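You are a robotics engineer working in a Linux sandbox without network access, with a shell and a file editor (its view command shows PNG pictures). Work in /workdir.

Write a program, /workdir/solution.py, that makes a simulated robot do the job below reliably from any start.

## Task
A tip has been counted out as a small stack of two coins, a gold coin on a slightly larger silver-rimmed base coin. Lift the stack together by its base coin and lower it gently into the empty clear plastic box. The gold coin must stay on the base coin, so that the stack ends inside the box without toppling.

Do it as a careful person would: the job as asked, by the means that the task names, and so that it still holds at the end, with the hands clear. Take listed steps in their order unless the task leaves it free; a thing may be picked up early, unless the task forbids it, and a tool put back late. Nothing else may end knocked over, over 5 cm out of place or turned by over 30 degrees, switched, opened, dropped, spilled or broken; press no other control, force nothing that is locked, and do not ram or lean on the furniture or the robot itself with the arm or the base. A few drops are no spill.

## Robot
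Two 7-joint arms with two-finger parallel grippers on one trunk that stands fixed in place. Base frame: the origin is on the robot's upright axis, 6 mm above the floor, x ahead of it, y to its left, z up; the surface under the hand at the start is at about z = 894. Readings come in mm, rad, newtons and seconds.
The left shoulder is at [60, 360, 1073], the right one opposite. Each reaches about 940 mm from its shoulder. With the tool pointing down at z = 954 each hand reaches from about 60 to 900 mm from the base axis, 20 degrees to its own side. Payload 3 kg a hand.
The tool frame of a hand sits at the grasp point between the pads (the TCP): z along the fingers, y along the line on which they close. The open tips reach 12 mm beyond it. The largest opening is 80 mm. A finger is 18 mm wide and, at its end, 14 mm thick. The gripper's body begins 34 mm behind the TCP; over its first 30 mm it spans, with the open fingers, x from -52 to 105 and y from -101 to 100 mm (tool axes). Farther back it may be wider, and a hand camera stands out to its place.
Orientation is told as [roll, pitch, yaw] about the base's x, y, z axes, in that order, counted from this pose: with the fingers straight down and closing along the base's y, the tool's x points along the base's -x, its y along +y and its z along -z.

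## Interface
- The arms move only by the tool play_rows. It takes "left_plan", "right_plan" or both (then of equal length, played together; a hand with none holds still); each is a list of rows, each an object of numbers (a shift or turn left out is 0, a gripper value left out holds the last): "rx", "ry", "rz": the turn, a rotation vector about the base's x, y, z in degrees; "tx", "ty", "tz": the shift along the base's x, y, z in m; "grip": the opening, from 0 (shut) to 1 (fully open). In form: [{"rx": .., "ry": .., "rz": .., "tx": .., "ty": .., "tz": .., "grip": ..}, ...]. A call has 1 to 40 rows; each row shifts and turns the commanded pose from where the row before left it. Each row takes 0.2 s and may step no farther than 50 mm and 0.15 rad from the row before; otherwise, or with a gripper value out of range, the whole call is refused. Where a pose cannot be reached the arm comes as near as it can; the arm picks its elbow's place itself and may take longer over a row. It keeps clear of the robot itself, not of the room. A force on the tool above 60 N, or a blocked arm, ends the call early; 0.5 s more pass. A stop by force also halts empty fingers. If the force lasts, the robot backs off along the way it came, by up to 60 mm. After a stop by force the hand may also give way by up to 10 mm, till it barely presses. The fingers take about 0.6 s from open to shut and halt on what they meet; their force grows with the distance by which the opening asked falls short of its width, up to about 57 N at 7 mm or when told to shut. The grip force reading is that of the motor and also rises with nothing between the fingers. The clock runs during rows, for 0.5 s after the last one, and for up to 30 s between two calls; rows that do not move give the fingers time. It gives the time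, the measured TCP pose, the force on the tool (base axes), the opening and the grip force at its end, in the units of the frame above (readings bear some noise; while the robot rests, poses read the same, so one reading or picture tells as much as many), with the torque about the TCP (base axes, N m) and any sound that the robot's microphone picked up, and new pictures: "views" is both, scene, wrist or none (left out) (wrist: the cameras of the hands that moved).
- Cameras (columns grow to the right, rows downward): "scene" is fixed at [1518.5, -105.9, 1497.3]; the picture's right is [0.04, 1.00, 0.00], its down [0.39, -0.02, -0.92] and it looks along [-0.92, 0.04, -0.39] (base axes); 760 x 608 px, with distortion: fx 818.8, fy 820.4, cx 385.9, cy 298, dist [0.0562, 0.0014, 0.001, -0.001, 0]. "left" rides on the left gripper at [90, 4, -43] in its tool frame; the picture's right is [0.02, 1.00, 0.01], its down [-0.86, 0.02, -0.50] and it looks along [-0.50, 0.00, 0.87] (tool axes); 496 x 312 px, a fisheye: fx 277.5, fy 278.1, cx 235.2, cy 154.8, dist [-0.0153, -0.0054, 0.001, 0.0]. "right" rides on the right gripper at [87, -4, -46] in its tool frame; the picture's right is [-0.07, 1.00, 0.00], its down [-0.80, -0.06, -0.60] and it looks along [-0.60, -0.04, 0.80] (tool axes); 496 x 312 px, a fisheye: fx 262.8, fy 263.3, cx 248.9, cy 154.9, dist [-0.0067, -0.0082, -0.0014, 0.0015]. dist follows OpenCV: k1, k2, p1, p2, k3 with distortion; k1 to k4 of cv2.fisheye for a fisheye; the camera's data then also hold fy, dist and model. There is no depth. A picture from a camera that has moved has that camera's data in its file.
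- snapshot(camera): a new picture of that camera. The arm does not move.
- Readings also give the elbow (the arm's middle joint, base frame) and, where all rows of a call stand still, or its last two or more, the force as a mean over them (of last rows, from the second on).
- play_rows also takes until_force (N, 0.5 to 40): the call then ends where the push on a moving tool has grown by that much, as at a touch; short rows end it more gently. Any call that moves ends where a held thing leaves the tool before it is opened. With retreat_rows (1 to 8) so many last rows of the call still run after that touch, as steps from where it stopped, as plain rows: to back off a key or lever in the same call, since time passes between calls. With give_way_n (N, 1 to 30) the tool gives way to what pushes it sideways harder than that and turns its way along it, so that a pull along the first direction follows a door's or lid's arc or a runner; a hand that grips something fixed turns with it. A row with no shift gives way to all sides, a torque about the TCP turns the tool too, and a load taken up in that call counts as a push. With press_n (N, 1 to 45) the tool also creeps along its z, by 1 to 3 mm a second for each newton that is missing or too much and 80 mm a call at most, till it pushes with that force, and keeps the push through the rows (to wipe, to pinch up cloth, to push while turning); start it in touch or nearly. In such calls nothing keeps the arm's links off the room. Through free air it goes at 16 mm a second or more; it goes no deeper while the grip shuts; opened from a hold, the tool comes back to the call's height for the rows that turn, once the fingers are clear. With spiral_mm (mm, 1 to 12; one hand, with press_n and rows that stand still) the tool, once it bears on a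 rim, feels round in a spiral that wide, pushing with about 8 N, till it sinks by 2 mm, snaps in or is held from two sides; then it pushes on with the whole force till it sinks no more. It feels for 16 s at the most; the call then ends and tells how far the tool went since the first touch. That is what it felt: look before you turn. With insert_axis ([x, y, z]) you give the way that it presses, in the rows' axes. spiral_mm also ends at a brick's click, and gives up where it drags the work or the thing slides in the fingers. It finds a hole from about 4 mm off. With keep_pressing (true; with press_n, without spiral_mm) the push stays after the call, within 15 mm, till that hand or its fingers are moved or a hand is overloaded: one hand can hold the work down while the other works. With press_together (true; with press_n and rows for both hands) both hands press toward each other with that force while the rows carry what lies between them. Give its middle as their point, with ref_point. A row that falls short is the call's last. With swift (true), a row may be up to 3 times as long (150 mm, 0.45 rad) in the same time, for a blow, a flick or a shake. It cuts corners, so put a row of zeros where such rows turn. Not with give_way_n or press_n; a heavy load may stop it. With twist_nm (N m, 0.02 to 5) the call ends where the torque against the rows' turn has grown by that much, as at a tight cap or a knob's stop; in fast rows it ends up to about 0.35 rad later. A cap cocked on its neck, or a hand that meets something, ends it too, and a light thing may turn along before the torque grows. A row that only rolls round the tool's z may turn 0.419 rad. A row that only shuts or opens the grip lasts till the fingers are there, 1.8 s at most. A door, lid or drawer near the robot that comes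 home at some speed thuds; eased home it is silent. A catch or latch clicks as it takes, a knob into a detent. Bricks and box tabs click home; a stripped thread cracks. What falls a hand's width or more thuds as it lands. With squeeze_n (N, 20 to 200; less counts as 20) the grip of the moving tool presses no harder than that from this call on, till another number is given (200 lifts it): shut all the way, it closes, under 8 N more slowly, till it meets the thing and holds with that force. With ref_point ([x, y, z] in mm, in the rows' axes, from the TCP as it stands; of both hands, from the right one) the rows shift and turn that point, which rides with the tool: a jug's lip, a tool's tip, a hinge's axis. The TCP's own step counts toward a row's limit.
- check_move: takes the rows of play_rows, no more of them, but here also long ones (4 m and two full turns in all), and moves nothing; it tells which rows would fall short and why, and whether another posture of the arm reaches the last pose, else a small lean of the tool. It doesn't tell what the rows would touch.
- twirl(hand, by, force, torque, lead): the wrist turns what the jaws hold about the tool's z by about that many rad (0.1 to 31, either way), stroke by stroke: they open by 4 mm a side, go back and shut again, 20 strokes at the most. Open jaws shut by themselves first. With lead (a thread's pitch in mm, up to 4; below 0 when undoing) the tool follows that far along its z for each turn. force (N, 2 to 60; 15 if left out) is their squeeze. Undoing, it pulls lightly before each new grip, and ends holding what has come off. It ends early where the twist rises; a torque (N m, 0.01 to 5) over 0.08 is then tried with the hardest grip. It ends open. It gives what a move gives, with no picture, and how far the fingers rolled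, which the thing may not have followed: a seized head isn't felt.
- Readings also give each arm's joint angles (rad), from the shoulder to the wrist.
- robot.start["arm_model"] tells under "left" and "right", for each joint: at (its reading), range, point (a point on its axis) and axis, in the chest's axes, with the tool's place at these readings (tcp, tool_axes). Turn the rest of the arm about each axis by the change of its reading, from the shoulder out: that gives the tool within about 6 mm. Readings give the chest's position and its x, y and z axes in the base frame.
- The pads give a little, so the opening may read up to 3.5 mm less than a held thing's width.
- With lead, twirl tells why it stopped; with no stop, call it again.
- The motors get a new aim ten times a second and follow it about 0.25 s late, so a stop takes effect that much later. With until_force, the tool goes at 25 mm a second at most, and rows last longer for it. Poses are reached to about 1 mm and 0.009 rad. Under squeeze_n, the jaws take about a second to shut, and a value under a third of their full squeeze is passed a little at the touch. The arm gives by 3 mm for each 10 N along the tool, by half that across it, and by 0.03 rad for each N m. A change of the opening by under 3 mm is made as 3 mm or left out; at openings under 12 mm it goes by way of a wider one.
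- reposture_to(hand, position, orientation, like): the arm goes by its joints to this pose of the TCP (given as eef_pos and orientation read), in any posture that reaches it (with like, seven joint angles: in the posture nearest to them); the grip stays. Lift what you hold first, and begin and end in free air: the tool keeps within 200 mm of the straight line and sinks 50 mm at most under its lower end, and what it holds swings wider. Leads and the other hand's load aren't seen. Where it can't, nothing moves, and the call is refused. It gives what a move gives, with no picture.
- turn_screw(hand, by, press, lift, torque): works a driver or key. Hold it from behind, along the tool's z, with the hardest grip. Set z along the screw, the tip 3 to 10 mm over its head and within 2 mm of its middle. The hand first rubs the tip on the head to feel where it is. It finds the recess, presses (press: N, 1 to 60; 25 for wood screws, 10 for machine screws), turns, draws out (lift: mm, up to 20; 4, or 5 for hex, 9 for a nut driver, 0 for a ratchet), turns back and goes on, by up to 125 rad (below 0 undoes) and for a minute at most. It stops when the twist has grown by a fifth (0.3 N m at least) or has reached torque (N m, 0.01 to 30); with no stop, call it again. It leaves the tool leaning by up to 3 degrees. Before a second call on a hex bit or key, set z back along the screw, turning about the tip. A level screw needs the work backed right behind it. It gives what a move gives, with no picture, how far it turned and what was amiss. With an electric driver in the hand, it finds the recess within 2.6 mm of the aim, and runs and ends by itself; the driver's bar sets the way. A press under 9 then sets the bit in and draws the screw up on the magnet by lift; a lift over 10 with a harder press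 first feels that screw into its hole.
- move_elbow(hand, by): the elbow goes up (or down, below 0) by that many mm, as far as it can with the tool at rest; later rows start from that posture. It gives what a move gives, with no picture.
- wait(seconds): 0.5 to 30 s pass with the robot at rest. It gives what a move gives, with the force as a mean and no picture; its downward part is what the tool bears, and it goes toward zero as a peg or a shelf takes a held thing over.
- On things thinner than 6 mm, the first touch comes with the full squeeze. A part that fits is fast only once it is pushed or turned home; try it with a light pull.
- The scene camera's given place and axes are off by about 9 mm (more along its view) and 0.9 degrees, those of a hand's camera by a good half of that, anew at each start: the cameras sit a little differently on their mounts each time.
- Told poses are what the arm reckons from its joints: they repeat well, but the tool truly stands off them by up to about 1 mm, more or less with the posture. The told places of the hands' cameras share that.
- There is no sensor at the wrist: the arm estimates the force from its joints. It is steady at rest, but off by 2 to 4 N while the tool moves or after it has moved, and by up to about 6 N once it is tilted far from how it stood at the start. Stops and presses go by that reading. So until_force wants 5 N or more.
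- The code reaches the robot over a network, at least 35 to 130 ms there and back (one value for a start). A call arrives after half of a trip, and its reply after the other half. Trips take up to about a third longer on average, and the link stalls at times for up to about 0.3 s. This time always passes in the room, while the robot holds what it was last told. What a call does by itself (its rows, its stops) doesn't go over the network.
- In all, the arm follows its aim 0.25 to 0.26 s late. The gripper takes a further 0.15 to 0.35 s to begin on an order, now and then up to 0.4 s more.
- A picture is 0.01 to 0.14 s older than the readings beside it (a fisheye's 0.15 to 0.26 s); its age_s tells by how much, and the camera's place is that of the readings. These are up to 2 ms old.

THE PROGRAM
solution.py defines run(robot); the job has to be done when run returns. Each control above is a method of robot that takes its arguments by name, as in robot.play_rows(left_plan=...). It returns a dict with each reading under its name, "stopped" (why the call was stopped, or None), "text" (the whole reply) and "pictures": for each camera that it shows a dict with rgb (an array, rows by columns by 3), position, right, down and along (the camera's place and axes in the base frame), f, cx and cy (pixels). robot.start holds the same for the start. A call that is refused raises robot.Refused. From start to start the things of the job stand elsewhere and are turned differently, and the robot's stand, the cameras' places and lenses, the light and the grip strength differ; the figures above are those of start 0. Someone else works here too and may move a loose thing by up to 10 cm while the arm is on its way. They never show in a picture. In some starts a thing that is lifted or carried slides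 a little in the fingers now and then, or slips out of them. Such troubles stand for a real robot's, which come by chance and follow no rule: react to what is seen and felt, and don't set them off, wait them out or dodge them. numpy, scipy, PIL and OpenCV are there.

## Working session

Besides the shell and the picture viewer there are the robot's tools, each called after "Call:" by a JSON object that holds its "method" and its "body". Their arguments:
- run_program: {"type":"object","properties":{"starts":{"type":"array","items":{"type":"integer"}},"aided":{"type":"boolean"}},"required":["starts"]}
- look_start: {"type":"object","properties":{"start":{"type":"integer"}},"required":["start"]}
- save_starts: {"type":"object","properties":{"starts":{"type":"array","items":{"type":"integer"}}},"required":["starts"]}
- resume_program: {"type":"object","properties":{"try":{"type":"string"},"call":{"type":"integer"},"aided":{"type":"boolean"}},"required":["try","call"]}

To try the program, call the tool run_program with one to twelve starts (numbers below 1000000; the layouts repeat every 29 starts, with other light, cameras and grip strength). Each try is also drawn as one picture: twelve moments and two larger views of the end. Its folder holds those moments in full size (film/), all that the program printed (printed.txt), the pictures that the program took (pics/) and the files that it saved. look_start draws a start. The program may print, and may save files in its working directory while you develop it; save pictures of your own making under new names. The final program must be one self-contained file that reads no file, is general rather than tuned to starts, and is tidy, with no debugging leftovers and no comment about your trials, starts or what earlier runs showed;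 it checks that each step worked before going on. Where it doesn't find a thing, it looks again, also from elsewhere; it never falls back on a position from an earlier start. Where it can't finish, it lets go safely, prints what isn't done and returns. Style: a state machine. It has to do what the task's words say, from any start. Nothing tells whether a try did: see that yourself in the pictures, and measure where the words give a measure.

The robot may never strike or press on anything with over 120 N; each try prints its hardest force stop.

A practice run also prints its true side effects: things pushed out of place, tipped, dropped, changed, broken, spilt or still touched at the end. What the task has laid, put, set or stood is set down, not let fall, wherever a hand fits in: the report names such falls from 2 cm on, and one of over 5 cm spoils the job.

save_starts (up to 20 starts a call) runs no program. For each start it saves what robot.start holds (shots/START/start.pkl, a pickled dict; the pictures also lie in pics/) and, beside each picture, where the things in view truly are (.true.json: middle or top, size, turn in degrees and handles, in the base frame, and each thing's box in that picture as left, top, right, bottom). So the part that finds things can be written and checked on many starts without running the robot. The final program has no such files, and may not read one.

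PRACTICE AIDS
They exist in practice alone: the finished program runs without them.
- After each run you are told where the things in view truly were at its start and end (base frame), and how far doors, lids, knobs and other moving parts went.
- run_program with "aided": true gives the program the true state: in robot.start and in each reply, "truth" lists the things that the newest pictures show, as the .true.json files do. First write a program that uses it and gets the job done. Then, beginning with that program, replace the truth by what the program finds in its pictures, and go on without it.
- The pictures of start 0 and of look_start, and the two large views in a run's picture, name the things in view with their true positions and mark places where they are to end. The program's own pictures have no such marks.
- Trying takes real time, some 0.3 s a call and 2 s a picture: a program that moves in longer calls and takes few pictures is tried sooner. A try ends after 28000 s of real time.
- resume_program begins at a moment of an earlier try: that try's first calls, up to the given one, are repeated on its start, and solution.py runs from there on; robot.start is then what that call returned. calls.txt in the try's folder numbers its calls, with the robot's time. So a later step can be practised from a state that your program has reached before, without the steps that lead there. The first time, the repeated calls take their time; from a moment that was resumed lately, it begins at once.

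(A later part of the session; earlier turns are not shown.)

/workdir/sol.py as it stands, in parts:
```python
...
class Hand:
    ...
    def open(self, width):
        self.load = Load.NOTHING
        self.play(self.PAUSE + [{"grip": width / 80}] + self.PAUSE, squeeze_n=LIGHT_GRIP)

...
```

Call:
{"method": "run_program", "body": {"starts": [182,183,184,185,186,187,188,189,190,191,192,193]}}

```text
start 182: the program ran to its end; ended at 77 s after 30 calls; force stops 0; side effects: none; picture: runs/056_start182/film.png
truly, at the start (base frame, mm): two euro coin middle [649.0, -11.0, 910.0], turned -96.0 degrees; note box middle [548.0, -184.0, 947.0], turned 99.0 degrees; fifty cent coin middle [649.0, -11.0, 912.0], turned -96.0 degrees; receipt pad middle [649.0, -11.0, 906.0], turned -96.0 degrees; pay out key middle [813.0, -2.0, 936.0], slid to -0.0 (shut 0.0, open 2.0); ok key middle [808.0, -54.0, 936.0], slid to -0.0 (shut 0.0, open 2.0); plus key middle [748.0, -355.0, 922.0], slid to -0.0 (shut 0.0, open 2.0); plus five key middle [851.0, -6.0, 936.0], slid to -0.0 (shut 0.0, open 2.0); player card middle [746.0, -180.0, 950.0], turned -93.0 degrees; equals key middle [751.0, -327.0, 922.0], slid to -0.0 (shut 0.0, open 2.0); comma key middle [753.0, -299.0, 922.0], slid to -0.0 (shut 0.0, open 2.0); plus ten key middle [845.0, -58.0, 936.0], slid to -0.0 (shut 0.0, open 2.0); minus key middle [774.0, -358.0, 922.0], slid to -0.0 (shut 0.0, open 2.0); three key middle [776.0, -330.0, 922.0], slid to -0.0 (shut 0.0, open 2.0); zero key middle [756.0, -272.0, 922.0], slid to -0.0 (shut 0.0, open 2.0); player card middle [782.0, -181.0, 950.0], turned -93.0 degrees
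truly, at the end (base frame, mm): two euro coin middle [548.0, -185.0, 907.0], turned -96.0 degrees; note box middle [548.0, -184.0, 947.0], turned 99.0 degrees; fifty cent coin middle [549.0, -184.0, 909.0], turned -95.0 degrees; player card middle [746.0, -180.0, 950.0], turned -93.0 degrees; player card middle [782.0, -181.0, 950.0], turned -93.0 degrees; receipt pad middle [651.0, -7.0, 906.0], turned -96.0 degrees; zero key middle [756.0, -272.0, 922.0], slid to -0.0 (shut 0.0, open 2.0); comma key middle [753.0, -299.0, 922.0], slid to -0.0 (shut 0.0, open 2.0); player card middle [818.0, -183.0, 950.0], turned -93.0 degrees; equals key middle [751.0, -327.0, 922.0], slid to -0.0 (shut 0.0, open 2.0); one key middle [782.0, -274.0, 922.0], slid to -0.0 (shut 0.0, open 2.0); two key middle [779.0, -302.0, 922.0], slid to -0.0 (shut 0.0, open 2.0); plus key middle [748.0, -355.0, 922.0], slid to -0.0 (shut 0.0, open 2.0); three key middle [776.0, -330.0, 922.0], slid to -0.0 (shut 0.0, open 2.0); card rack middle [816.0, -183.0, 916.0], turned -93.0 degrees; four key middle [808.0, -277.0, 922.0], slid to -0.0 (shut 0.0, open 2.0)
truly, parts that move: pay out key slides from 0 (shut) to 2 (open) mm: -0 at the start, -0 to -0 on the way, -0 at the end; ok key slides from 0 (shut) to 2 (open) mm: -0 at the start, -0 to -0 on the way, -0 at the end; plus key slides from 0 (shut) to 2 (open) mm: -0 at the start, -0 to -0 on the way, -0 at the end; plus five key slides from 0 (shut) to 2 (open) mm: -0 at the start, -0 to -0 on the way, -0 at the end; equals key slides from 0 (shut) to 2 (open) mm: -0 at the start, -0 to -0 on the way, -0 at the end; comma key slides from 0 (shut) to 2 (open) mm: -0 at the start, -0 to -0 on the way, -0 at the end; plus ten key slides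 from 0 (shut) to 2 (open) mm: -0 at the start, -0 to -0 on the way, -0 at the end; minus key slides from 0 (shut) to 2 (open) mm: -0 at the start, -0 to -0 on the way, -0 at the end
Done: the coins lie stacked in the box.

start 183: the program ran to its end; ended at 73 s after 30 calls; force stops 0; side effects: none; picture: runs/056_start183/film.png
truly, at the start (base frame, mm): two euro coin middle [672.0, 174.0, 914.0], turned -85.0 degrees; note box middle [672.0, 11.0, 951.0], turned -69.0 degrees; fifty cent coin middle [672.0, 174.0, 916.0], turned -85.0 degrees; receipt pad middle [672.0, 174.0, 910.0], turned -85.0 degrees; comma key middle [830.0, -89.0, 927.0], slid to -0.0 (shut 0.0, open 2.0); zero key middle [827.0, -61.0, 927.0], slid to -0.0 (shut 0.0, open 2.0); equals key middle [832.0, -116.0, 927.0], slid to -0.0 (shut 0.0, open 2.0); plus key middle [835.0, -144.0, 926.0], slid to -0.0 (shut 0.0, open 2.0)
truly, at the end (base frame, mm): two euro coin middle [674.0, 10.0, 911.0], turned -85.0 degrees; note box middle [672.0, 11.0, 951.0], turned -68.0 degrees; fifty cent coin middle [675.0, 11.0, 913.0], turned -85.0 degrees; player card middle [841.0, 61.0, 955.0], turned -83.0 degrees; zero key middle [827.0, -61.0, 927.0], slid to -0.0 (shut 0.0, open 2.0); player card middle [876.0, 66.0, 955.0], turned -83.0 degrees; receipt pad middle [672.0, 174.0, 910.0], turned -85.0 degrees; comma key middle [830.0, -89.0, 927.0], slid to -0.0 (shut 0.0, open 2.0); one key middle [853.0, -58.0, 927.0], slid to -0.0 (shut 0.0, open 2.0); equals key middle [832.0, -116.0, 927.0], slid to -0.0 (shut 0.0, open 2.0); two key middle [856.0, -86.0, 927.0], slid to -0.0 (shut 0.0, open 2.0); ok key middle [836.0, 163.0, 940.0], slid to -0.0 (shut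 0.0, open 2.0); four key middle [879.0, -56.0, 927.0], slid to -0.0 (shut 0.0, open 2.0); player card middle [912.0, 70.0, 955.0], turned -83.0 degrees; three key middle [858.0, -114.0, 926.0], slid to -0.0 (shut 0.0, open 2.0); plus key middle [835.0, -144.0, 926.0], slid to -0.0 (shut 0.0, open 2.0)
truly, parts that move: comma key slides from 0 (shut) to 2 (open) mm: -0 at the start, -0 to -0 on the way, -0 at the end; zero key slides from 0 (shut) to 2 (open) mm: -0 at the start, -0 to -0 on the way, -0 at the end; equals key slides from 0 (shut) to 2 (open) mm: -0 at the start, -0 to -0 on the way, -0 at the end; plus key slides from 0 (shut) to 2 (open) mm: -0 at the start, -0 to -0 on the way, -0 at the end; pay out key slides from 0 (shut) to 2 (open) mm: -0 at the start, -0 to -0 on the way, -0 at the end; ok key slides from 0 (shut) to 2 (open) mm: -0 at the start, -0 to -0 on the way, -0 at the end; plus five key slides from 0 (shut) to 2 (open) mm: -0 at the start, -0 to -0 on the way, -0 at the end; plus ten key slides from 0 (shut) to 2 (open) mm: -0 at the start, -0 to -0 on the way, -0 at the end
Done: the coins lie stacked in the box.

start 184: the program ran to its end; ended at 77 s after 30 calls; force stops 0; side effects: none; picture: runs/056_start184/film.png
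truly, at the start (base frame, mm): two euro coin middle [651.0, 82.0, 903.0], turned -94.0 degrees; note box middle [526.0, -155.0, 940.0], turned -58.0 degrees; fifty cent coin middle [651.0, 82.0, 905.0], turned -94.0 degrees; receipt pad middle [651.0, 82.0, 899.0], turned -94.0 degrees; pay out key middle [814.0, 96.0, 929.0], slid to -0.0 (shut 0.0, open 2.0); ok key middle [811.0, 44.0, 929.0], slid to -0.0 (shut 0.0, open 2.0); player card middle [768.0, -70.0, 943.0], turned -95.0 degrees
truly, at the end (base frame, mm): two euro coin middle [525.0, -155.0, 900.0], turned -94.0 degrees; note box middle [525.0, -155.0, 940.0], turned -58.0 degrees; fifty cent coin middle [524.0, -155.0, 902.0], turned -94.0 degrees; zero key middle [757.0, -165.0, 915.0], slid to -0.0 (shut 0.0, open 2.0); comma key middle [755.0, -193.0, 915.0], slid to -0.0 (shut 0.0, open 2.0); player card middle [768.0, -70.0, 943.0], turned -95.0 degrees; equals key middle [754.0, -221.0, 915.0], slid to -0.0 (shut 0.0, open 2.0); plus key middle [753.0, -249.0, 915.0], slid to -0.0 (shut 0.0, open 2.0); one key middle [782.0, -166.0, 915.0], slid to -0.0 (shut 0.0, open 2.0); two key middle [781.0, -194.0, 915.0], slid to -0.0 (shut 0.0, open 2.0); three key middle [780.0, -222.0, 915.0], slid to -0.0 (shut 0.0, open 2.0); player card middle [804.0, -73.0, 943.0], turned -95.0 degrees; minus key middle [779.0, -250.0, 915.0], slid to -0.0 (shut 0.0, open 2.0); receipt pad middle [651.0, 80.0, 899.0], turned -94.0 degrees; four key middle [808.0, -167.0, 915.0], slid to -0.0 (shut 0.0, open 2.0); five key middle [807.0, -195.0, 915.0], slid to -0.0 (shut 0.0, open 2.0)
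truly, parts that move: pay out key slides from 0 (shut) to 2 (open) mm: -0 at the start, -0 to -0 on the way, -0 at the end; ok key slides from 0 (shut) to 2 (open) mm: -0 at the start, -0 to -0 on the way, -0 at the end; plus ten key slides from 0 (shut) to 2 (open) mm: -0 at the start, -0 to -0 on the way, -0 at the end; plus five key slides from 0 (shut) to 2 (open) mm: -0 at the start, -0 to -0 on the way, -0 at the end; zero key slides from 0 (shut) to 2 (open) mm: -0 at the start, -0 to -0 on the way, -0 at the end; one key slides from 0 (shut) to 2 (open) mm: -0 at the start, -0 to -0 on the way, -0 at the end; comma key slides from 0 (shut) to 2 (open) mm: -0 at the start, -0 to -0 on the way, -0 at the end; equals key slides from 0 (shut) to 2 (open) mm: -0 at the start, -0 to -0 on the way, -0 at the end
Done: the coins lie stacked in the box.

start 185: the program ran to its end; ended at 89 s after 31 calls; force stops 0; side effects: none; picture: runs/056_start185/film.png
truly, at the start (base frame, mm): two euro coin middle [636.0, 23.0, 906.0], turned -94.0 degrees; note box middle [516.0, -180.0, 943.0], turned -95.0 degrees; fifty cent coin middle [636.0, 23.0, 908.0], turned -94.0 degrees; receipt pad middle [636.0, 23.0, 902.0], turned -94.0 degrees; plus key middle [752.0, -303.0, 918.0], slid to -0.0 (shut 0.0, open 2.0); equals key middle [753.0, -275.0, 918.0], slid to -0.0 (shut 0.0, open 2.0); ten euro banknote middle [775.0, -386.0, 903.0], its own corners [[710.0, -417.0, 903.0], [837.0, -422.0, 903.0], [840.0, -355.0, 903.0], [713.0, -350.0, 903.0]], 100% lying open; minus key middle [778.0, -303.0, 918.0], slid to -0.0 (shut 0.0, open 2.0); comma key middle [753.0, -247.0, 918.0], slid to -0.0 (shut 0.0, open 2.0); three key middle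 [778.0, -275.0, 918.0], slid to -0.0 (shut 0.0, open 2.0)
truly, at the end (base frame, mm): two euro coin middle [516.0, -181.0, 903.0], turned -94.0 degrees; note box middle [516.0, -180.0, 943.0], turned -95.0 degrees; fifty cent coin middle [517.0, -181.0, 905.0], turned -94.0 degrees; player card middle [755.0, -107.0, 946.0], turned -99.0 degrees; zero key middle [753.0, -219.0, 918.0], slid to -0.0 (shut 0.0, open 2.0); comma key middle [753.0, -247.0, 918.0], slid to -0.0 (shut 0.0, open 2.0); receipt pad middle [636.0, 23.0, 902.0], turned -94.0 degrees; equals key middle [753.0, -275.0, 918.0], slid to -0.0 (shut 0.0, open 2.0); player card middle [790.0, -113.0, 946.0], turned -99.0 degrees; plus key middle [752.0, -303.0, 918.0], slid to -0.0 (shut 0.0, open 2.0); one key middle [779.0, -219.0, 918.0], slid to -0.0 (shut 0.0, open 2.0); two key middle [779.0, -247.0, 918.0], slid to -0.0 (shut 0.0, open 2.0); three key middle [778.0, -275.0, 918.0], slid to -0.0 (shut 0.0, open 2.0); minus key middle [778.0, -303.0, 918.0], slid to -0.0 (shut 0.0, open 2.0); four key middle [805.0, -219.0, 918.0], slid to -0.0 (shut 0.0, open 2.0); five key middle [805.0, -247.0, 918.0], slid to -0.0 (shut 0.0, open 2.0)
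truly, parts that move: plus key slides from 0 (shut) to 2 (open) mm: -0 at the start, -0 to -0 on the way, -0 at the end; equals key slides from 0 (shut) to 2 (open) mm: -0 at the start, -0 to -0 on the way, -0 at the end; minus key slides from 0 (shut) to 2 (open) mm: -0 at the start, -0 to -0 on the way, -0 at the end; comma key slides from 0 (shut) to 2 (open) mm: -0 at the start, -0 to -0 on the way, -0 at the end; three key slides from 0 (shut) to 2 (open) mm: -0 at the start, -0 to -0 on the way, -0 at the end; ok key slides from 0 (shut) to 2 (open) mm: -0 at the start, -0 to -0 on the way, -0 at the end; pay out key slides from 0 (shut) to 2 (open) mm: -0 at the start, -0 to -0 on the way, -0 at the end; plus ten key slides from 0 (shut) to 2 (open) mm: -0 at the start, -0 to -0 on the way, -0 at the end
Done: the coins lie stacked in the box.

start 186: the program ran to its end; ended at 81 s after 30 calls; force stops 0; side effects: none; picture: runs/056_start186/film.png
truly, at the start (base frame, mm): two euro coin middle [665.0, -17.0, 914.0], turned -96.0 degrees; note box middle [570.0, -257.0, 951.0], turned -4.0 degrees; fifty cent coin middle [665.0, -17.0, 916.0], turned -96.0 degrees; receipt pad middle [665.0, -17.0, 910.0], turned -96.0 degrees; pay out key middle [829.0, -9.0, 940.0], slid to -0.0 (shut 0.0, open 2.0); ok key middle [823.0, -60.0, 940.0], slid to -0.0 (shut 0.0, open 2.0); plus key middle [761.0, -361.0, 926.0], slid to -0.0 (shut 0.0, open 2.0); equals key middle [764.0, -334.0, 926.0], slid to -0.0 (shut 0.0, open 2.0); plus five key middle [866.0, -13.0, 940.0], slid to -0.0 (shut 0.0, open 2.0); comma key middle [767.0, -306.0, 926.0], slid to -0.0 (shut 0.0, open 2.0); player card middle [794.0, -174.0, 954.0],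 turned -96.0 degrees; minus key middle [787.0, -364.0, 926.0], slid to -0.0 (shut 0.0, open 2.0)
truly, at the end (base frame, mm): two euro coin middle [571.0, -257.0, 911.0], turned -96.0 degrees; note box middle [571.0, -257.0, 951.0], turned -4.0 degrees; fifty cent coin middle [571.0, -257.0, 913.0], turned -96.0 degrees; zero key middle [770.0, -278.0, 926.0], slid to -0.0 (shut 0.0, open 2.0); comma key middle [767.0, -306.0, 926.0], slid to -0.0 (shut 0.0, open 2.0); equals key middle [764.0, -334.0, 926.0], slid to -0.0 (shut 0.0, open 2.0); player card middle [794.0, -174.0, 954.0], turned -96.0 degrees; plus key middle [761.0, -361.0, 926.0], slid to -0.0 (shut 0.0, open 2.0); one key middle [796.0, -281.0, 926.0], slid to -0.0 (shut 0.0, open 2.0); two key middle [793.0, -309.0, 926.0], slid to -0.0 (shut 0.0, open 2.0); three key middle [790.0, -336.0, 926.0], slid to -0.0 (shut 0.0, open 2.0); minus key middle [787.0, -364.0, 926.0], slid to -0.0 (shut 0.0, open 2.0); player card middle [829.0, -178.0, 954.0], turned -96.0 degrees; four key middle [822.0, -284.0, 926.0], slid to -0.0 (shut 0.0, open 2.0); five key middle [819.0, -311.0, 926.0], slid to -0.0 (shut 0.0, open 2.0); six key middle [816.0, -339.0, 926.0], slid to -0.0 (shut 0.0, open 2.0)
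truly, parts that move: pay out key slides from 0 (shut) to 2 (open) mm: -0 at the start, -0 to -0 on the way, -0 at the end; ok key slides from 0 (shut) to 2 (open) mm: -0 at the start, -0 to -0 on the way, -0 at the end; plus key slides from 0 (shut) to 2 (open) mm: -0 at the start, -0 to -0 on the way, -0 at the end; equals key slides from 0 (shut) to 2 (open) mm: -0 at the start, -0 to -0 on the way, -0 at the end; plus five key slides from 0 (shut) to 2 (open) mm: -0 at the start, -0 to -0 on the way, -0 at the end; comma key slides from 0 (shut) to 2 (open) mm: -0 at the start, -0 to -0 on the way, -0 at the end; minus key slides from 0 (shut) to 2 (open) mm: -0 at the start, -0 to -0 on the way, -0 at the end; plus ten key slides from 0 (shut) to 2 (open) mm: -0 at the start, -0 to -0 on the way, -0 at the end
Done: the coins lie stacked in the box.

start 187: the program ran to its end; ended at 83 s after 32 calls; force stops 0; side effects: none; picture: runs/056_start187/film.png
truly, at the start (base frame, mm): two euro coin middle [697.0, 161.0, 912.0], turned -83.0 degrees; note box middle [722.0, -22.0, 949.0], turned -136.0 degrees; fifty cent coin middle [697.0, 161.0, 914.0], turned -83.0 degrees; receipt pad middle [697.0, 161.0, 908.0], turned -83.0 degrees
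truly, at the end (base frame, mm): two euro coin middle [720.0, -26.0, 909.0], turned -83.0 degrees; note box middle [723.0, -23.0, 949.0], turned -136.0 degrees; fifty cent coin middle [724.0, -21.0, 911.0], turned -83.0 degrees; player card middle [836.0, 41.0, 952.0], turned -91.0 degrees; player card middle [872.0, 40.0, 952.0], turned -91.0 degrees; receipt pad middle [697.0, 161.0, 908.0], turned -83.0 degrees; zero key middle [858.0, -70.0, 924.0], slid to -0.0 (shut 0.0, open 2.0); player card middle [908.0, 39.0, 952.0], turned -91.0 degrees; comma key middle [861.0, -98.0, 924.0], slid to -0.0 (shut 0.0, open 2.0); one key middle [884.0, -67.0, 924.0], slid to -0.0 (shut 0.0, open 2.0); equals key middle [864.0, -126.0, 924.0], slid to -0.0 (shut 0.0, open 2.0); two key middle [887.0, -95.0, 924.0], slid to -0.0 (shut 0.0, open 2.0); ok key middle [861.0, 154.0, 938.0], slid to -0.0 (shut 0.0, open 2.0); card rack middle [906.0, 39.0, 918.0], turned -91.0 degrees; four key middle [909.0, -64.0, 924.0], slid to -0.0 (shut 0.0, open 2.0); plus key middle [867.0, -154.0, 924.0], slid to -0.0 (shut 0.0, open 2.0)
truly, parts that move: pay out key slides from 0 (shut) to 2 (open) mm: -0 at the start, -0 to -0 on the way, -0 at the end; ok key slides from 0 (shut) to 2 (open) mm: -0 at the start, -0 to -0 on the way, -0 at the end; plus five key slides from 0 (shut) to 2 (open) mm: -0 at the start, -0 to -0 on the way, -0 at the end; plus ten key slides from 0 (shut) to 2 (open) mm: -0 at the start, -0 to -0 on the way, -0 at the end; zero key slides from 0 (shut) to 2 (open) mm: -0 at the start, -0 to -0 on the way, -0 at the end; one key slides from 0 (shut) to 2 (open) mm: -0 at the start, -0 to -0 on the way, -0 at the end; comma key slides from 0 (shut) to 2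 (open) mm: -0 at the start, -0 to -0 on the way, -0 at the end; equals key slides from 0 (shut) to 2 (open) mm: -0 at the start, -0 to -0 on the way, -0 at the end
Done: the coins lie stacked in the box.

start 188: the program ran to its end; ended at 78 s after 30 calls; force stops 0; side effects: none; picture: runs/056_start188/film.png
truly, at the start (base frame, mm): two euro coin middle [692.0, 72.0, 913.0], turned -93.0 degrees; note box middle [653.0, -225.0, 950.0], turned 142.0 degrees; fifty cent coin middle [692.0, 72.0, 916.0], turned -93.0 degrees; receipt pad middle [692.0, 72.0, 909.0], turned -93.0 degrees; player card middle [789.0, -80.0, 954.0], turned -93.0 degrees; pay out key middle [855.0, 90.0, 940.0], slid to -0.0 (shut 0.0, open 2.0); ok key middle [853.0, 38.0, 940.0], slid to -0.0 (shut 0.0, open 2.0); player card middle [825.0, -82.0, 954.0], turned -93.0 degrees; plus five key middle [893.0, 88.0, 940.0], slid to -0.0 (shut 0.0, open 2.0); plus ten key middle [890.0, 36.0, 940.0], slid to -0.0 (shut 0.0, open 2.0); player card middle [861.0, -83.0, 954.0], turned -93.0 degrees; card rack middle [859.0, -83.0, 919.0], turned -93.0 degrees; player card middle [897.0, -85.0, 954.0], turned -93.0 degrees; card terminal middle [922.0, 61.0, 934.0], turned -93.0 degrees
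truly, at the end (base frame, mm): two euro coin middle [652.0, -226.0, 910.0], turned -93.0 degrees; note box middle [653.0, -225.0, 950.0], turned 142.0 degrees; fifty cent coin middle [651.0, -222.0, 913.0], turned -93.0 degrees; equals key middle [810.0, -238.0, 926.0], slid to -0.0 (shut 0.0, open 2.0); comma key middle [811.0, -210.0, 926.0], slid to -0.0 (shut 0.0, open 2.0); plus key middle [808.0, -266.0, 926.0], slid to -0.0 (shut 0.0, open 2.0); zero key middle [813.0, -182.0, 926.0], slid to -0.0 (shut 0.0, open 2.0); player card middle [789.0, -80.0, 954.0], turned -93.0 degrees; three key middle [836.0, -240.0, 926.0], slid to -0.0 (shut 0.0, open 2.0); two key middle [837.0, -212.0, 926.0], slid to -0.0 (shut 0.0, open 2.0); minus key middle [834.0, -268.0, 926.0], slid to -0.0 (shut 0.0, open 2.0); one key middle [838.0, -184.0, 926.0], slid to -0.0 (shut 0.0, open 2.0); player card middle [825.0, -82.0, 954.0], turned -93.0 degrees; six key middle [862.0, -241.0, 926.0], slid to -0.0 (shut 0.0, open 2.0); five key middle [863.0, -213.0, 926.0], slid to -0.0 (shut 0.0, open 2.0); times key middle [860.0, -269.0, 926.0], slid to -0.0 (shut 0.0, open 2.0)
truly, parts that move: pay out key slides from 0 (shut) to 2 (open) mm: -0 at the start, -0 to -0 on the way, -0 at the end; ok key slides from 0 (shut) to 2 (open) mm: -0 at the start, -0 to -0 on the way, -0 at the end; plus five key slides from 0 (shut) to 2 (open) mm: -0 at the start, -0 to -0 on the way, -0 at the end; plus ten key slides from 0 (shut) to 2 (open) mm: -0 at the start, -0 to -0 on the way, -0 at the end; zero key slides from 0 (shut) to 2 (open) mm: -0 at the start, -0 to -0 on the way, -0 at the end; equals key slides from 0 (shut) to 2 (open) mm: -0 at the start, -0 to -0 on the way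, -0 at the end; comma key slides from 0 (shut) to 2 (open) mm: -0 at the start, -0 to -0 on the way, -0 at the end; plus key slides from 0 (shut) to 2 (open) mm: -0 at the start, -0 to -0 on the way, -0 at the end
Done: the coins lie stacked in the box.

start 189: the program ran to its end; ended at 127 s after 47 calls; force stops 0; side effects: none; picture: runs/056_start189/film.png
truly, at the start (base frame, mm): two euro coin middle [622.0, 108.0, 916.0], turned -85.0 degrees; note box middle [595.0, -53.0, 953.0], turned 39.0 degrees; fifty cent coin middle [622.0, 108.0, 918.0], turned -85.0 degrees; receipt pad middle [622.0, 108.0, 912.0], turned -85.0 degrees; pay out key middle [781.0, 146.0, 942.0], slid to -0.0 (shut 0.0, open 2.0); plus five key middle [819.0, 149.0, 942.0], slid to -0.0 (shut 0.0, open 2.0); ok key middle [785.0, 95.0, 942.0], slid to -0.0 (shut 0.0, open 2.0); comma key middle [758.0, -157.0, 928.0], slid to -0.0 (shut 0.0, open 2.0); zero key middle [751.0, -130.0, 928.0], slid to -0.0 (shut 0.0, open 2.0); equals key middle [765.0, -184.0, 928.0], slid to -0.0 (shut 0.0, open 2.0); plus key middle [772.0, -211.0, 928.0], slid to -0.0 (shut 0.0, open 2.0); plus ten key middle [823.0, 98.0, 942.0], slid to -0.0 (shut 0.0, open 2.0); two key middle [783.0, -151.0, 928.0], slid to -0.0 (shut 0.0, open 2.0); one key middle [777.0, -124.0, 928.0], slid to -0.0 (shut 0.0, open 2.0); three key middle [790.0, -178.0, 928.0], slid to -0.0 (shut 0.0, open 2.0); minus key middle [797.0, -205.0, 928.0], slid to -0.0 (shut 0.0, open 2.0)
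truly, at the end (base frame, mm): two euro coin middle [594.0, -51.0, 913.0], turned -113.0 degrees; note box middle [595.0, -53.0, 953.0], turned 39.0 degrees; fifty cent coin middle [593.0, -44.0, 915.0], turned -104.0 degrees; zero key middle [751.0, -130.0, 928.0], slid to -0.0 (shut 0.0, open 2.0); receipt pad middle [623.0, 105.0, 912.0], turned -86.0 degrees; player card middle [802.0, -4.0, 957.0], turned -94.0 degrees; comma key middle [758.0, -157.0, 928.0], slid to -0.0 (shut 0.0, open 2.0); one key middle [777.0, -124.0, 928.0], slid to -0.0 (shut 0.0, open 2.0); two key middle [783.0, -151.0, 928.0], slid to -0.0 (shut 0.0, open 2.0); equals key middle [765.0, -184.0, 928.0], slid to -0.0 (shut 0.0, open 2.0); four key middle [802.0, -117.0, 928.0], slid to -0.0 (shut 0.0, open 2.0); player card middle [837.0, -6.0, 957.0], turned -94.0 degrees; ok key middle [785.0, 95.0, 942.0], slid to -0.0 (shut 0.0, open 2.0); three key middle [790.0, -178.0, 928.0], slid to -0.0 (shut 0.0, open 2.0); five key middle [809.0, -145.0, 928.0], slid to -0.0 (shut 0.0, open 2.0); plus key middle [772.0, -211.0, 928.0], slid to -0.0 (shut 0.0, open 2.0)
truly, parts that move: pay out key slides from 0 (shut) to 2 (open) mm: -0 at the start, -0 to -0 on the way, -0 at the end; plus five key slides from 0 (shut) to 2 (open) mm: -0 at the start, -0 to -0 on the way, -0 at the end; ok key slides from 0 (shut) to 2 (open) mm: -0 at the start, -0 to -0 on the way, -0 at the end; comma key slides from 0 (shut) to 2 (open) mm: -0 at the start, -0 to -0 on the way, -0 at the end; zero key slides from 0 (shut) to 2 (open) mm: -0 at the start, -0 to -0 on the way, -0 at the end; equals key slides from 0 (shut) to 2 (open) mm: -0 at the start, -0 to -0 on the way, -0 at the end; plus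 key slides from 0 (shut) to 2 (open) mm: -0 at the start, -0 to -0 on the way, -0 at the end; plus ten key slides from 0 (shut) to 2 (open) mm: -0 at the start, -0 to -0 on the way, -0 at the end
Done: the coins lie stacked in the box.

start 190: the program ran to its end; ended at 82 s after 31 calls; force stops 0; side effects: none; picture: runs/056_start190/film.png
truly, at the start (base frame, mm): two euro coin middle [693.0, 49.0, 910.0], turned -89.0 degrees; note box middle [627.0, -187.0, 947.0], turned 107.0 degrees; plus key middle [828.0, -260.0, 923.0], slid to -0.0 (shut 0.0, open 2.0); equals key middle [830.0, -233.0, 923.0], slid to -0.0 (shut 0.0, open 2.0); comma key middle [831.0, -205.0, 923.0], slid to -0.0 (shut 0.0, open 2.0); minus key middle [854.0, -262.0, 923.0], slid to -0.0 (shut 0.0, open 2.0); three key middle [856.0, -234.0, 923.0], slid to -0.0 (shut 0.0, open 2.0); zero key middle [833.0, -177.0, 923.0], slid to -0.0 (shut 0.0, open 2.0); two key middle [857.0, -206.0, 923.0], slid to -0.0 (shut 0.0, open 2.0); ten euro banknote middle [867.0, -346.0, 908.0], its own corners [[805.0, -382.0, 907.0], [932.0, -376.0, 907.0], [929.0, -309.0, 907.0], [802.0, -315.0, 907.0]], 100% lying open; times key middle [880.0, -263.0, 923.0], slid to -0.0 (shut 0.0, open 2.0); player card middle [813.0, -89.0, 951.0], turned -90.0 degrees; six key middle [882.0, -235.0, 923.0], slid to -0.0 (shut 0.0, open 2.0); one key middle [858.0, -178.0, 923.0], slid to -0.0 (shut 0.0, open 2.0); fifty cent coin middle [693.0, 49.0, 913.0], turned -89.0 degrees; five key middle [883.0, -207.0, 923.0], slid to -0.0 (shut 0.0, open 2.0)
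truly, at the end (base frame, mm): two euro coin middle [628.0, -186.0, 907.0], turned -89.0 degrees; note box middle [627.0, -187.0, 947.0], turned 107.0 degrees; fifty cent coin middle [628.0, -186.0, 910.0], turned -89.0 degrees; player card middle [813.0, -89.0, 951.0], turned -90.0 degrees; comma key middle [831.0, -205.0, 923.0], slid to -0.0 (shut 0.0, open 2.0); zero key middle [833.0, -177.0, 923.0], slid to -0.0 (shut 0.0, open 2.0); equals key middle [830.0, -233.0, 923.0], slid to -0.0 (shut 0.0, open 2.0); plus key middle [828.0, -260.0, 923.0], slid to -0.0 (shut 0.0, open 2.0); player card middle [849.0, -90.0, 951.0], turned -90.0 degrees; two key middle [857.0, -206.0, 923.0], slid to -0.0 (shut 0.0, open 2.0); one key middle [858.0, -178.0, 923.0], slid to -0.0 (shut 0.0, open 2.0); three key middle [856.0, -234.0, 923.0], slid to -0.0 (shut 0.0, open 2.0); minus key middle [854.0, -262.0, 923.0], slid to -0.0 (shut 0.0, open 2.0); player card middle [885.0, -90.0, 951.0], turned -90.0 degrees; five key middle [883.0, -207.0, 923.0], slid to -0.0 (shut 0.0, open 2.0); four key middle [884.0, -179.0, 923.0], slid to -0.0 (shut 0.0, open 2.0)
truly, parts that move: plus key slides from 0 (shut) to 2 (open) mm: -0 at the start, -0 to -0 on the way, -0 at the end; equals key slides from 0 (shut) to 2 (open) mm: -0 at the start, -0 to -0 on the way, -0 at the end; comma key slides from 0 (shut) to 2 (open) mm: -0 at the start, -0 to -0 on the way, -0 at the end; minus key slides from 0 (shut) to 2 (open) mm: -0 at the start, -0 to -0 on the way, -0 at the end; three key slides from 0 (shut) to 2 (open) mm: -0 at the start, -0 to -0 on the way, -0 at the end; zero key slides from 0 (shut) to 2 (open) mm: -0 at the start, -0 to -0 on the way, -0 at the end;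 two key slides from 0 (shut) to 2 (open) mm: -0 at the start, -0 to -0 on the way, -0 at the end; times key slides from 0 (shut) to 2 (open) mm: -0 at the start, -0 to -0 on the way, -0 at the end
Done: the coins lie stacked in the box.

start 191: the program ran to its end; ended at 82 s after 31 calls; force stops 0; side effects: none; picture: runs/056_start191/film.png
truly, at the start (base frame, mm): two euro coin middle [658.0, 150.0, 904.0], turned -85.0 degrees; note box middle [565.0, -155.0, 940.0], turned -83.0 degrees; fifty cent coin middle [658.0, 150.0, 906.0], turned -85.0 degrees; receipt pad middle [658.0, 150.0, 899.0], turned -85.0 degrees; pay out key middle [817.0, 190.0, 930.0], slid to -0.0 (shut 0.0, open 2.0); plus key middle [796.0, -170.0, 916.0], slid to -0.0 (shut 0.0, open 2.0); equals key middle [795.0, -142.0, 916.0], slid to -0.0 (shut 0.0, open 2.0); player card middle [767.0, 18.0, 944.0], turned -90.0 degrees; ok key middle [822.0, 138.0, 930.0], slid to -0.0 (shut 0.0, open 2.0); minus key middle [822.0, -168.0, 916.0], slid to -0.0 (shut 0.0, open 2.0); comma key middle [793.0, -114.0, 916.0], slid to -0.0 (shut 0.0, open 2.0); three key middle [820.0, -140.0, 916.0], slid to -0.0 (shut 0.0, open 2.0); plus five key middle [855.0, 193.0, 930.0], slid to -0.0 (shut 0.0, open 2.0); zero key middle [791.0, -86.0, 916.0], slid to -0.0 (shut 0.0, open 2.0); player card middle [803.0, 18.0, 944.0], turned -90.0 degrees
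truly, at the end (base frame, mm): two euro coin middle [563.0, -159.0, 901.0], turned -86.0 degrees; note box middle [565.0, -155.0, 940.0], turned -83.0 degrees; fifty cent coin middle [562.0, -163.0, 903.0], turned -79.0 degrees; equals key middle [795.0, -142.0, 916.0], slid to -0.0 (shut 0.0, open 2.0); comma key middle [793.0, -114.0, 916.0], slid to -0.0 (shut 0.0, open 2.0); plus key middle [796.0, -170.0, 916.0], slid to -0.0 (shut 0.0, open 2.0); zero key middle [791.0, -86.0, 916.0], slid to -0.0 (shut 0.0, open 2.0); player card middle [767.0, 18.0, 944.0], turned -90.0 degrees; two key middle [819.0, -112.0, 916.0], slid to -0.0 (shut 0.0, open 2.0); minus key middle [822.0, -168.0, 916.0], slid to -0.0 (shut 0.0, open 2.0); one key middle [817.0, -84.0, 916.0], slid to -0.0 (shut 0.0, open 2.0); player card middle [803.0, 18.0, 944.0], turned -90.0 degrees; times key middle [848.0, -166.0, 916.0], slid to -0.0 (shut 0.0, open 2.0); four key middle [843.0, -82.0, 916.0], slid to -0.0 (shut 0.0, open 2.0); calculator middle [855.0, -123.0, 905.0], turned -86.0 degrees; player card middle [839.0, 18.0, 944.0], turned -90.0 degrees
truly, parts that move: pay out key slides from 0 (shut) to 2 (open) mm: -0 at the start, -0 to -0 on the way, -0 at the end; plus key slides from 0 (shut) to 2 (open) mm: -0 at the start, -0 to -0 on the way, -0 at the end; equals key slides from 0 (shut) to 2 (open) mm: -0 at the start, -0 to -0 on the way, -0 at the end; ok key slides from 0 (shut) to 2 (open) mm: -0 at the start, -0 to -0 on the way, -0 at the end; minus key slides from 0 (shut) to 2 (open) mm: -0 at the start, -0 to -0 on the way, -0 at the end; comma key slides from 0 (shut) to 2 (open) mm: -0 at the start, -0 to -0 on the way, -0 at the end; three key slides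 from 0 (shut) to 2 (open) mm: -0 at the start, -0 to -0 on the way, -0 at the end; plus five key slides from 0 (shut) to 2 (open) mm: -0 at the start, -0 to -0 on the way, -0 at the end
Done: the coins lie stacked in the box.

start 192: the program ran to its end; ended at 80 s after 30 calls; force stops 0; side effects: none; picture: runs/056_start192/film.png
truly, at the start (base frame, mm): two euro coin middle [630.0, 98.0, 908.0], turned -90.0 degrees; note box middle [653.0, -55.0, 945.0], turned -162.0 degrees; fifty cent coin middle [630.0, 98.0, 911.0], turned -90.0 degrees; receipt pad middle [630.0, 98.0, 904.0], turned -90.0 degrees; comma key middle [714.0, -170.0, 921.0], slid to -0.0 (shut 0.0, open 2.0); equals key middle [714.0, -198.0, 921.0], slid to -0.0 (shut 0.0, open 2.0); zero key middle [713.0, -142.0, 921.0], slid to -0.0 (shut 0.0, open 2.0); plus key middle [715.0, -226.0, 921.0], slid to -0.0 (shut 0.0, open 2.0); pay out key middle [793.0, 124.0, 935.0], slid to -0.0 (shut 0.0, open 2.0); two key middle [740.0, -169.0, 921.0], slid to -0.0 (shut 0.0, open 2.0); three key middle [740.0, -197.0, 921.0], slid to -0.0 (shut 0.0, open 2.0)
truly, at the end (base frame, mm): two euro coin middle [652.0, -56.0, 905.0], turned -91.0 degrees; note box middle [653.0, -56.0, 945.0], turned -162.0 degrees; player card middle [775.0, -44.0, 949.0], turned -90.0 degrees; fifty cent coin middle [652.0, -55.0, 908.0], turned -91.0 degrees; zero key middle [713.0, -142.0, 921.0], slid to -0.0 (shut 0.0, open 2.0); player card middle [811.0, -45.0, 949.0], turned -90.0 degrees; one key middle [739.0, -141.0, 921.0], slid to -0.0 (shut 0.0, open 2.0); comma key middle [714.0, -170.0, 921.0], slid to -0.0 (shut 0.0, open 2.0); four key middle [765.0,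 -141.0, 921.0], slid to -0.0 (shut 0.0, open 2.0); two key middle [740.0, -169.0, 921.0], slid to -0.0 (shut 0.0, open 2.0); equals key middle [714.0, -198.0, 921.0], slid to -0.0 (shut 0.0, open 2.0); five key middle [766.0, -169.0, 921.0], slid to -0.0 (shut 0.0, open 2.0); seven key middle [791.0, -140.0, 921.0], slid to -0.0 (shut 0.0, open 2.0); player card middle [847.0, -45.0, 949.0], turned -90.0 degrees; three key middle [740.0, -197.0, 921.0], slid to -0.0 (shut 0.0, open 2.0); ok key middle [792.0, 72.0, 935.0], slid to -0.0 (shut 0.0, open 2.0)
truly, parts that move: comma key slides from 0 (shut) to 2 (open) mm: -0 at the start, -0 to -0 on the way, -0 at the end; equals key slides from 0 (shut) to 2 (open) mm: -0 at the start, -0 to -0 on the way, -0 at the end; zero key slides from 0 (shut) to 2 (open) mm: -0 at the start, -0 to -0 on the way, -0 at the end; plus key slides from 0 (shut) to 2 (open) mm: -0 at the start, -0 to -0 on the way, -0 at the end; pay out key slides from 0 (shut) to 2 (open) mm: -0 at the start, -0 to -0 on the way, -0 at the end; two key slides from 0 (shut) to 2 (open) mm: -0 at the start, -0 to -0 on the way, -0 at the end; three key slides from 0 (shut) to 2 (open) mm: -0 at the start, -0 to -0 on the way, -0 at the end; ok key slides from 0 (shut) to 2 (open) mm: -0 at the start, -0 to -0 on the way, -0 at the end
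Done: the coins lie stacked in the box.

start 193: the program ran to its end; ended at 78 s after 30 calls; force stops 0; side effects: none; picture: runs/056_start193/film.png
truly, at the start (base frame, mm): two euro coin middle [631.0, 88.0, 899.0], turned -85.0 degrees; note box middle [673.0, -156.0, 936.0], turned -155.0 degrees; fifty cent coin middle [631.0, 88.0, 901.0], turned -85.0 degrees; receipt pad middle [631.0, 88.0, 895.0], turned -85.0 degrees; player card middle [746.0, -26.0, 939.0], turned -88.0 degrees
truly, at the end (base frame, mm): two euro coin middle [673.0, -156.0, 896.0], turned -88.0 degrees; note box middle [673.0, -156.0, 936.0], turned -155.0 degrees; fifty cent coin middle [671.0, -156.0, 898.0], turned -88.0 degrees; player card middle [746.0, -26.0, 939.0], turned -88.0 degrees; zero key middle [783.0, -149.0, 911.0], slid to -0.0 (shut 0.0, open 2.0); comma key middle [785.0, -177.0, 911.0], slid to -0.0 (shut 0.0, open 2.0); equals key middle [788.0, -205.0, 911.0], slid to -0.0 (shut 0.0, open 2.0); player card middle [782.0, -25.0, 939.0], turned -88.0 degrees; one key middle [809.0, -147.0, 911.0], slid to -0.0 (shut 0.0, open 2.0); two key middle [811.0, -175.0, 911.0], slid to -0.0 (shut 0.0, open 2.0); plus key middle [790.0, -233.0, 911.0], slid to -0.0 (shut 0.0, open 2.0); three key middle [813.0, -203.0, 911.0], slid to -0.0 (shut 0.0, open 2.0); minus key middle [816.0, -231.0, 911.0], slid to -0.0 (shut 0.0, open 2.0); four key middle [835.0, -145.0, 911.0], slid to -0.0 (shut 0.0, open 2.0); five key middle [837.0, -173.0, 911.0], slid to -0.0 (shut 0.0, open 2.0); player card middle [818.0, -24.0, 939.0], turned -88.0 degrees
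truly, parts that move: ok key slides from 0 (shut) to 2 (open) mm: -0 at the start, -0 to -0 on the way, -0 at the end; pay out key slides from 0 (shut) to 2 (open) mm: -0 at the start, -0 to -0 on the way, -0 at the end; plus ten key slides from 0 (shut) to 2 (open) mm: -0 at the start, -0 to -0 on the way, -0 at the end; plus five key slides from 0 (shut) to 2 (open) mm: -0 at the start, -0 to -0 on the way, -0 at the end; zero key slides from 0 (shut) to 2 (open) mm: -0 at the start, -0 to -0 on the way, -0 at the end; comma key slides from 0 (shut) to 2 (open) mm: -0 at the start, -0 to -0 on the way, -0 at the end; equals key slides from 0 (shut) to 2 (open) mm: -0 at the start, -0 to -0 on the way, -0 at the end; plus key slides from 0 (shut) to 2 (open) mm: -0 at the start, -0 to -0 on the way, -0 at the end
Done: the coins lie stacked in the box.
```

View /workdir/runs/056_start189/film.png

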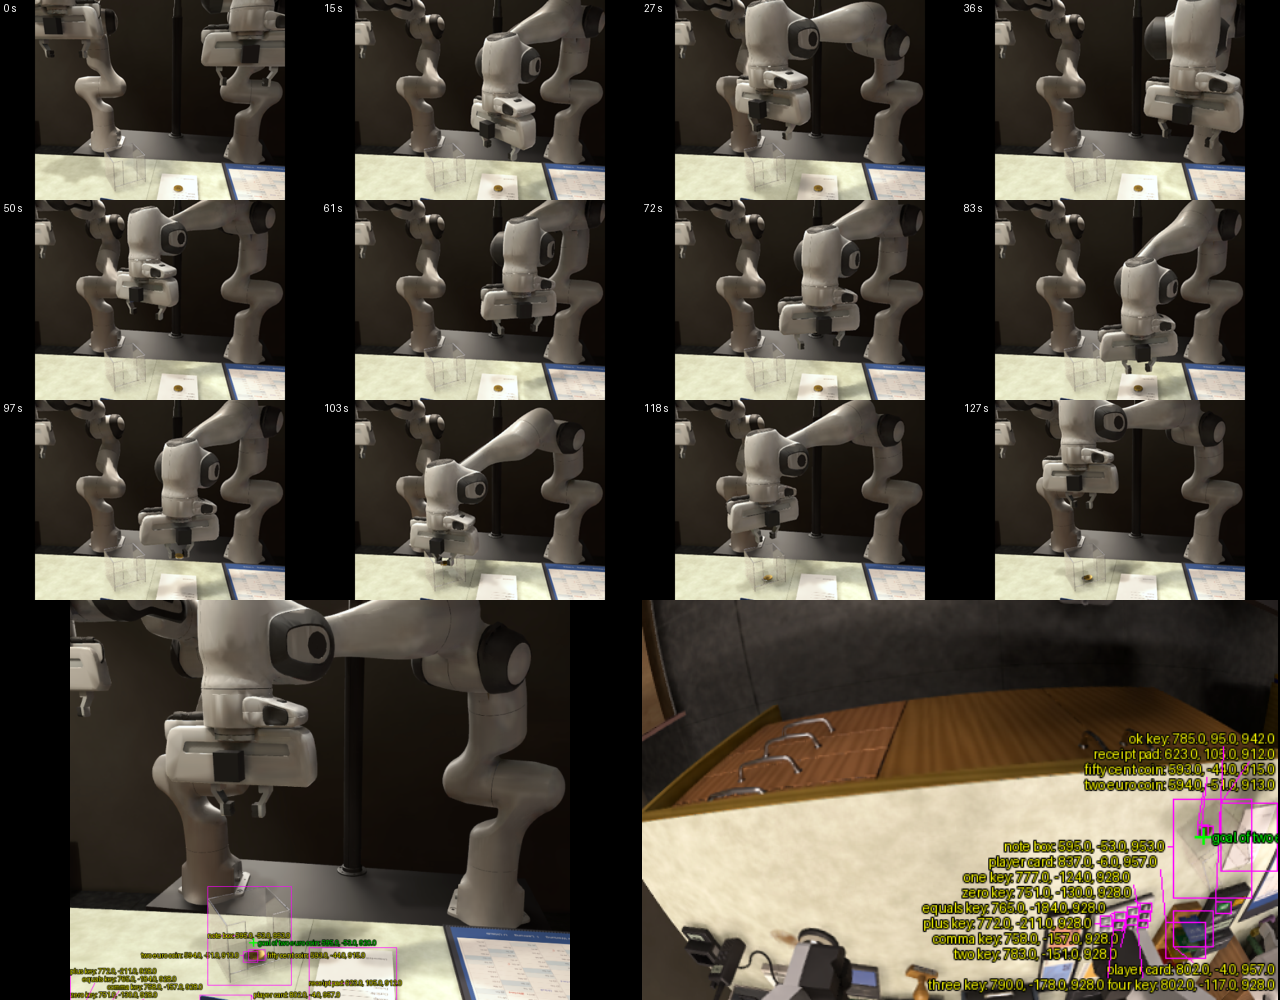

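```bash
cd /workdir && cat runs/056_start189/calls.txt | tr '\n' ';'; echo; ls runs/056_start189/pics | grep png | tr '\n' ' '; echo
cat > /tmp/sheet.py <<'E'
import sys,glob,os
from PIL import Image,ImageDraw
d=sys.argv[1]
fs=[f for f in sorted(glob.glob(d+'/pics/*.png')) if 'scene' not in f][2:]
W,H=330,208;n=5
im=Image.new('RGB',(W*n,H*((len(fs)+n-1)//n)))
for i,f in enumerate(fs):
    t=Image.open(f).convert('RGB').resize((W,H));ImageDraw.Draw(t).text((3,3),os.path.basename(f),fill=(255,0,0))
    im.paste(t,(W*(i%n),H*(i//n)))
im.save(sys.argv[2]);print(len(fs))
E
python3 /tmp/sheet.py runs/056_start189 /tmp/s189.png; python3 /tmp/sheet.py runs/055_start172 /tmp/s172.png; python3 /tmp/sheet.py runs/055_start177 /tmp/s177.png; for s in runs/055_start1* runs/056_start1*; do echo $s $(wc -l < $s/calls.txt); done
```

```text
1 7.5 s play_rows;2 9.6 s play_rows;3 12.0 s play_rows;4 15.2 s play_rows;5 18.6 s play_rows;6 21.6 s play_rows;7 24.5 s play_rows;8 27.4 s play_rows;9 30.4 s play_rows;10 32.3 s play_rows;11 35.6 s play_rows;12 38.6 s play_rows;13 40.4 s play_rows;14 43.7 s play_rows;15 46.7 s play_rows;16 49.6 s play_rows;17 52.5 s play_rows;18 55.0 s play_rows;19 57.9 s play_rows;20 60.8 s play_rows;21 63.1 s play_rows;22 66.7 s play_rows;23 69.7 s play_rows;24 72.2 s play_rows;25 76.6 s play_rows;26 78.2 s play_rows;27 79.2 s play_rows;28 82.5 s play_rows;29 83.5 s play_rows;30 85.9 s play_rows;31 86.8 s play_rows;32 91.3 s play_rows;33 93.2 s play_rows;34 94.9 s play_rows;35 96.7 s play_rows;36 98.5 s play_rows;37 100.2 s play_rows;38 102.8 s play_rows;39 106.0 s play_rows;40 107.5 s play_rows;41 109.7 s play_rows;42 111.9 s play_rows;43 115.0 s play_rows;44 118.4 s play_rows;45 121.4 s play_rows;46 124.5 s play_rows;47 126.6 s play_rows;
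000_left.png 000_right.png 000_scene.png 003_left.png 004_left.png 005_left.png 007_left.png 008_left.png 010_left.png 011_left.png 013_left.png 014_left.png 015_left.png 017_left.png 018_left.png 019_left.png 021_left.png 022_left.png 024_left.png 025_left.png 027_left.png 028_left.png 030_left.png 031_left.png 033_left.png 039_left.png 041_left.png 044_left.png 052_left.png 057_left.png 059_left.png 060_left.png 061_left.png 063_left.png 064_left.png 
32
26
22
runs/055_start170 30
runs/055_start171 30
runs/055_start172 41
runs/055_start173 30
runs/055_start174 31
runs/055_start175 32
runs/055_start176 31
runs/055_start177 37
runs/055_start178 68
runs/055_start179 31
runs/055_start180 30
runs/055_start181 39
runs/056_start182 30
runs/056_start183 30
runs/056_start184 30
runs/056_start185 31
runs/056_start186 30
runs/056_start187 32
runs/056_start188 30
runs/056_start189 47
runs/056_start190 31
runs/056_start191 31
runs/056_start192 30
runs/056_start193 30
```

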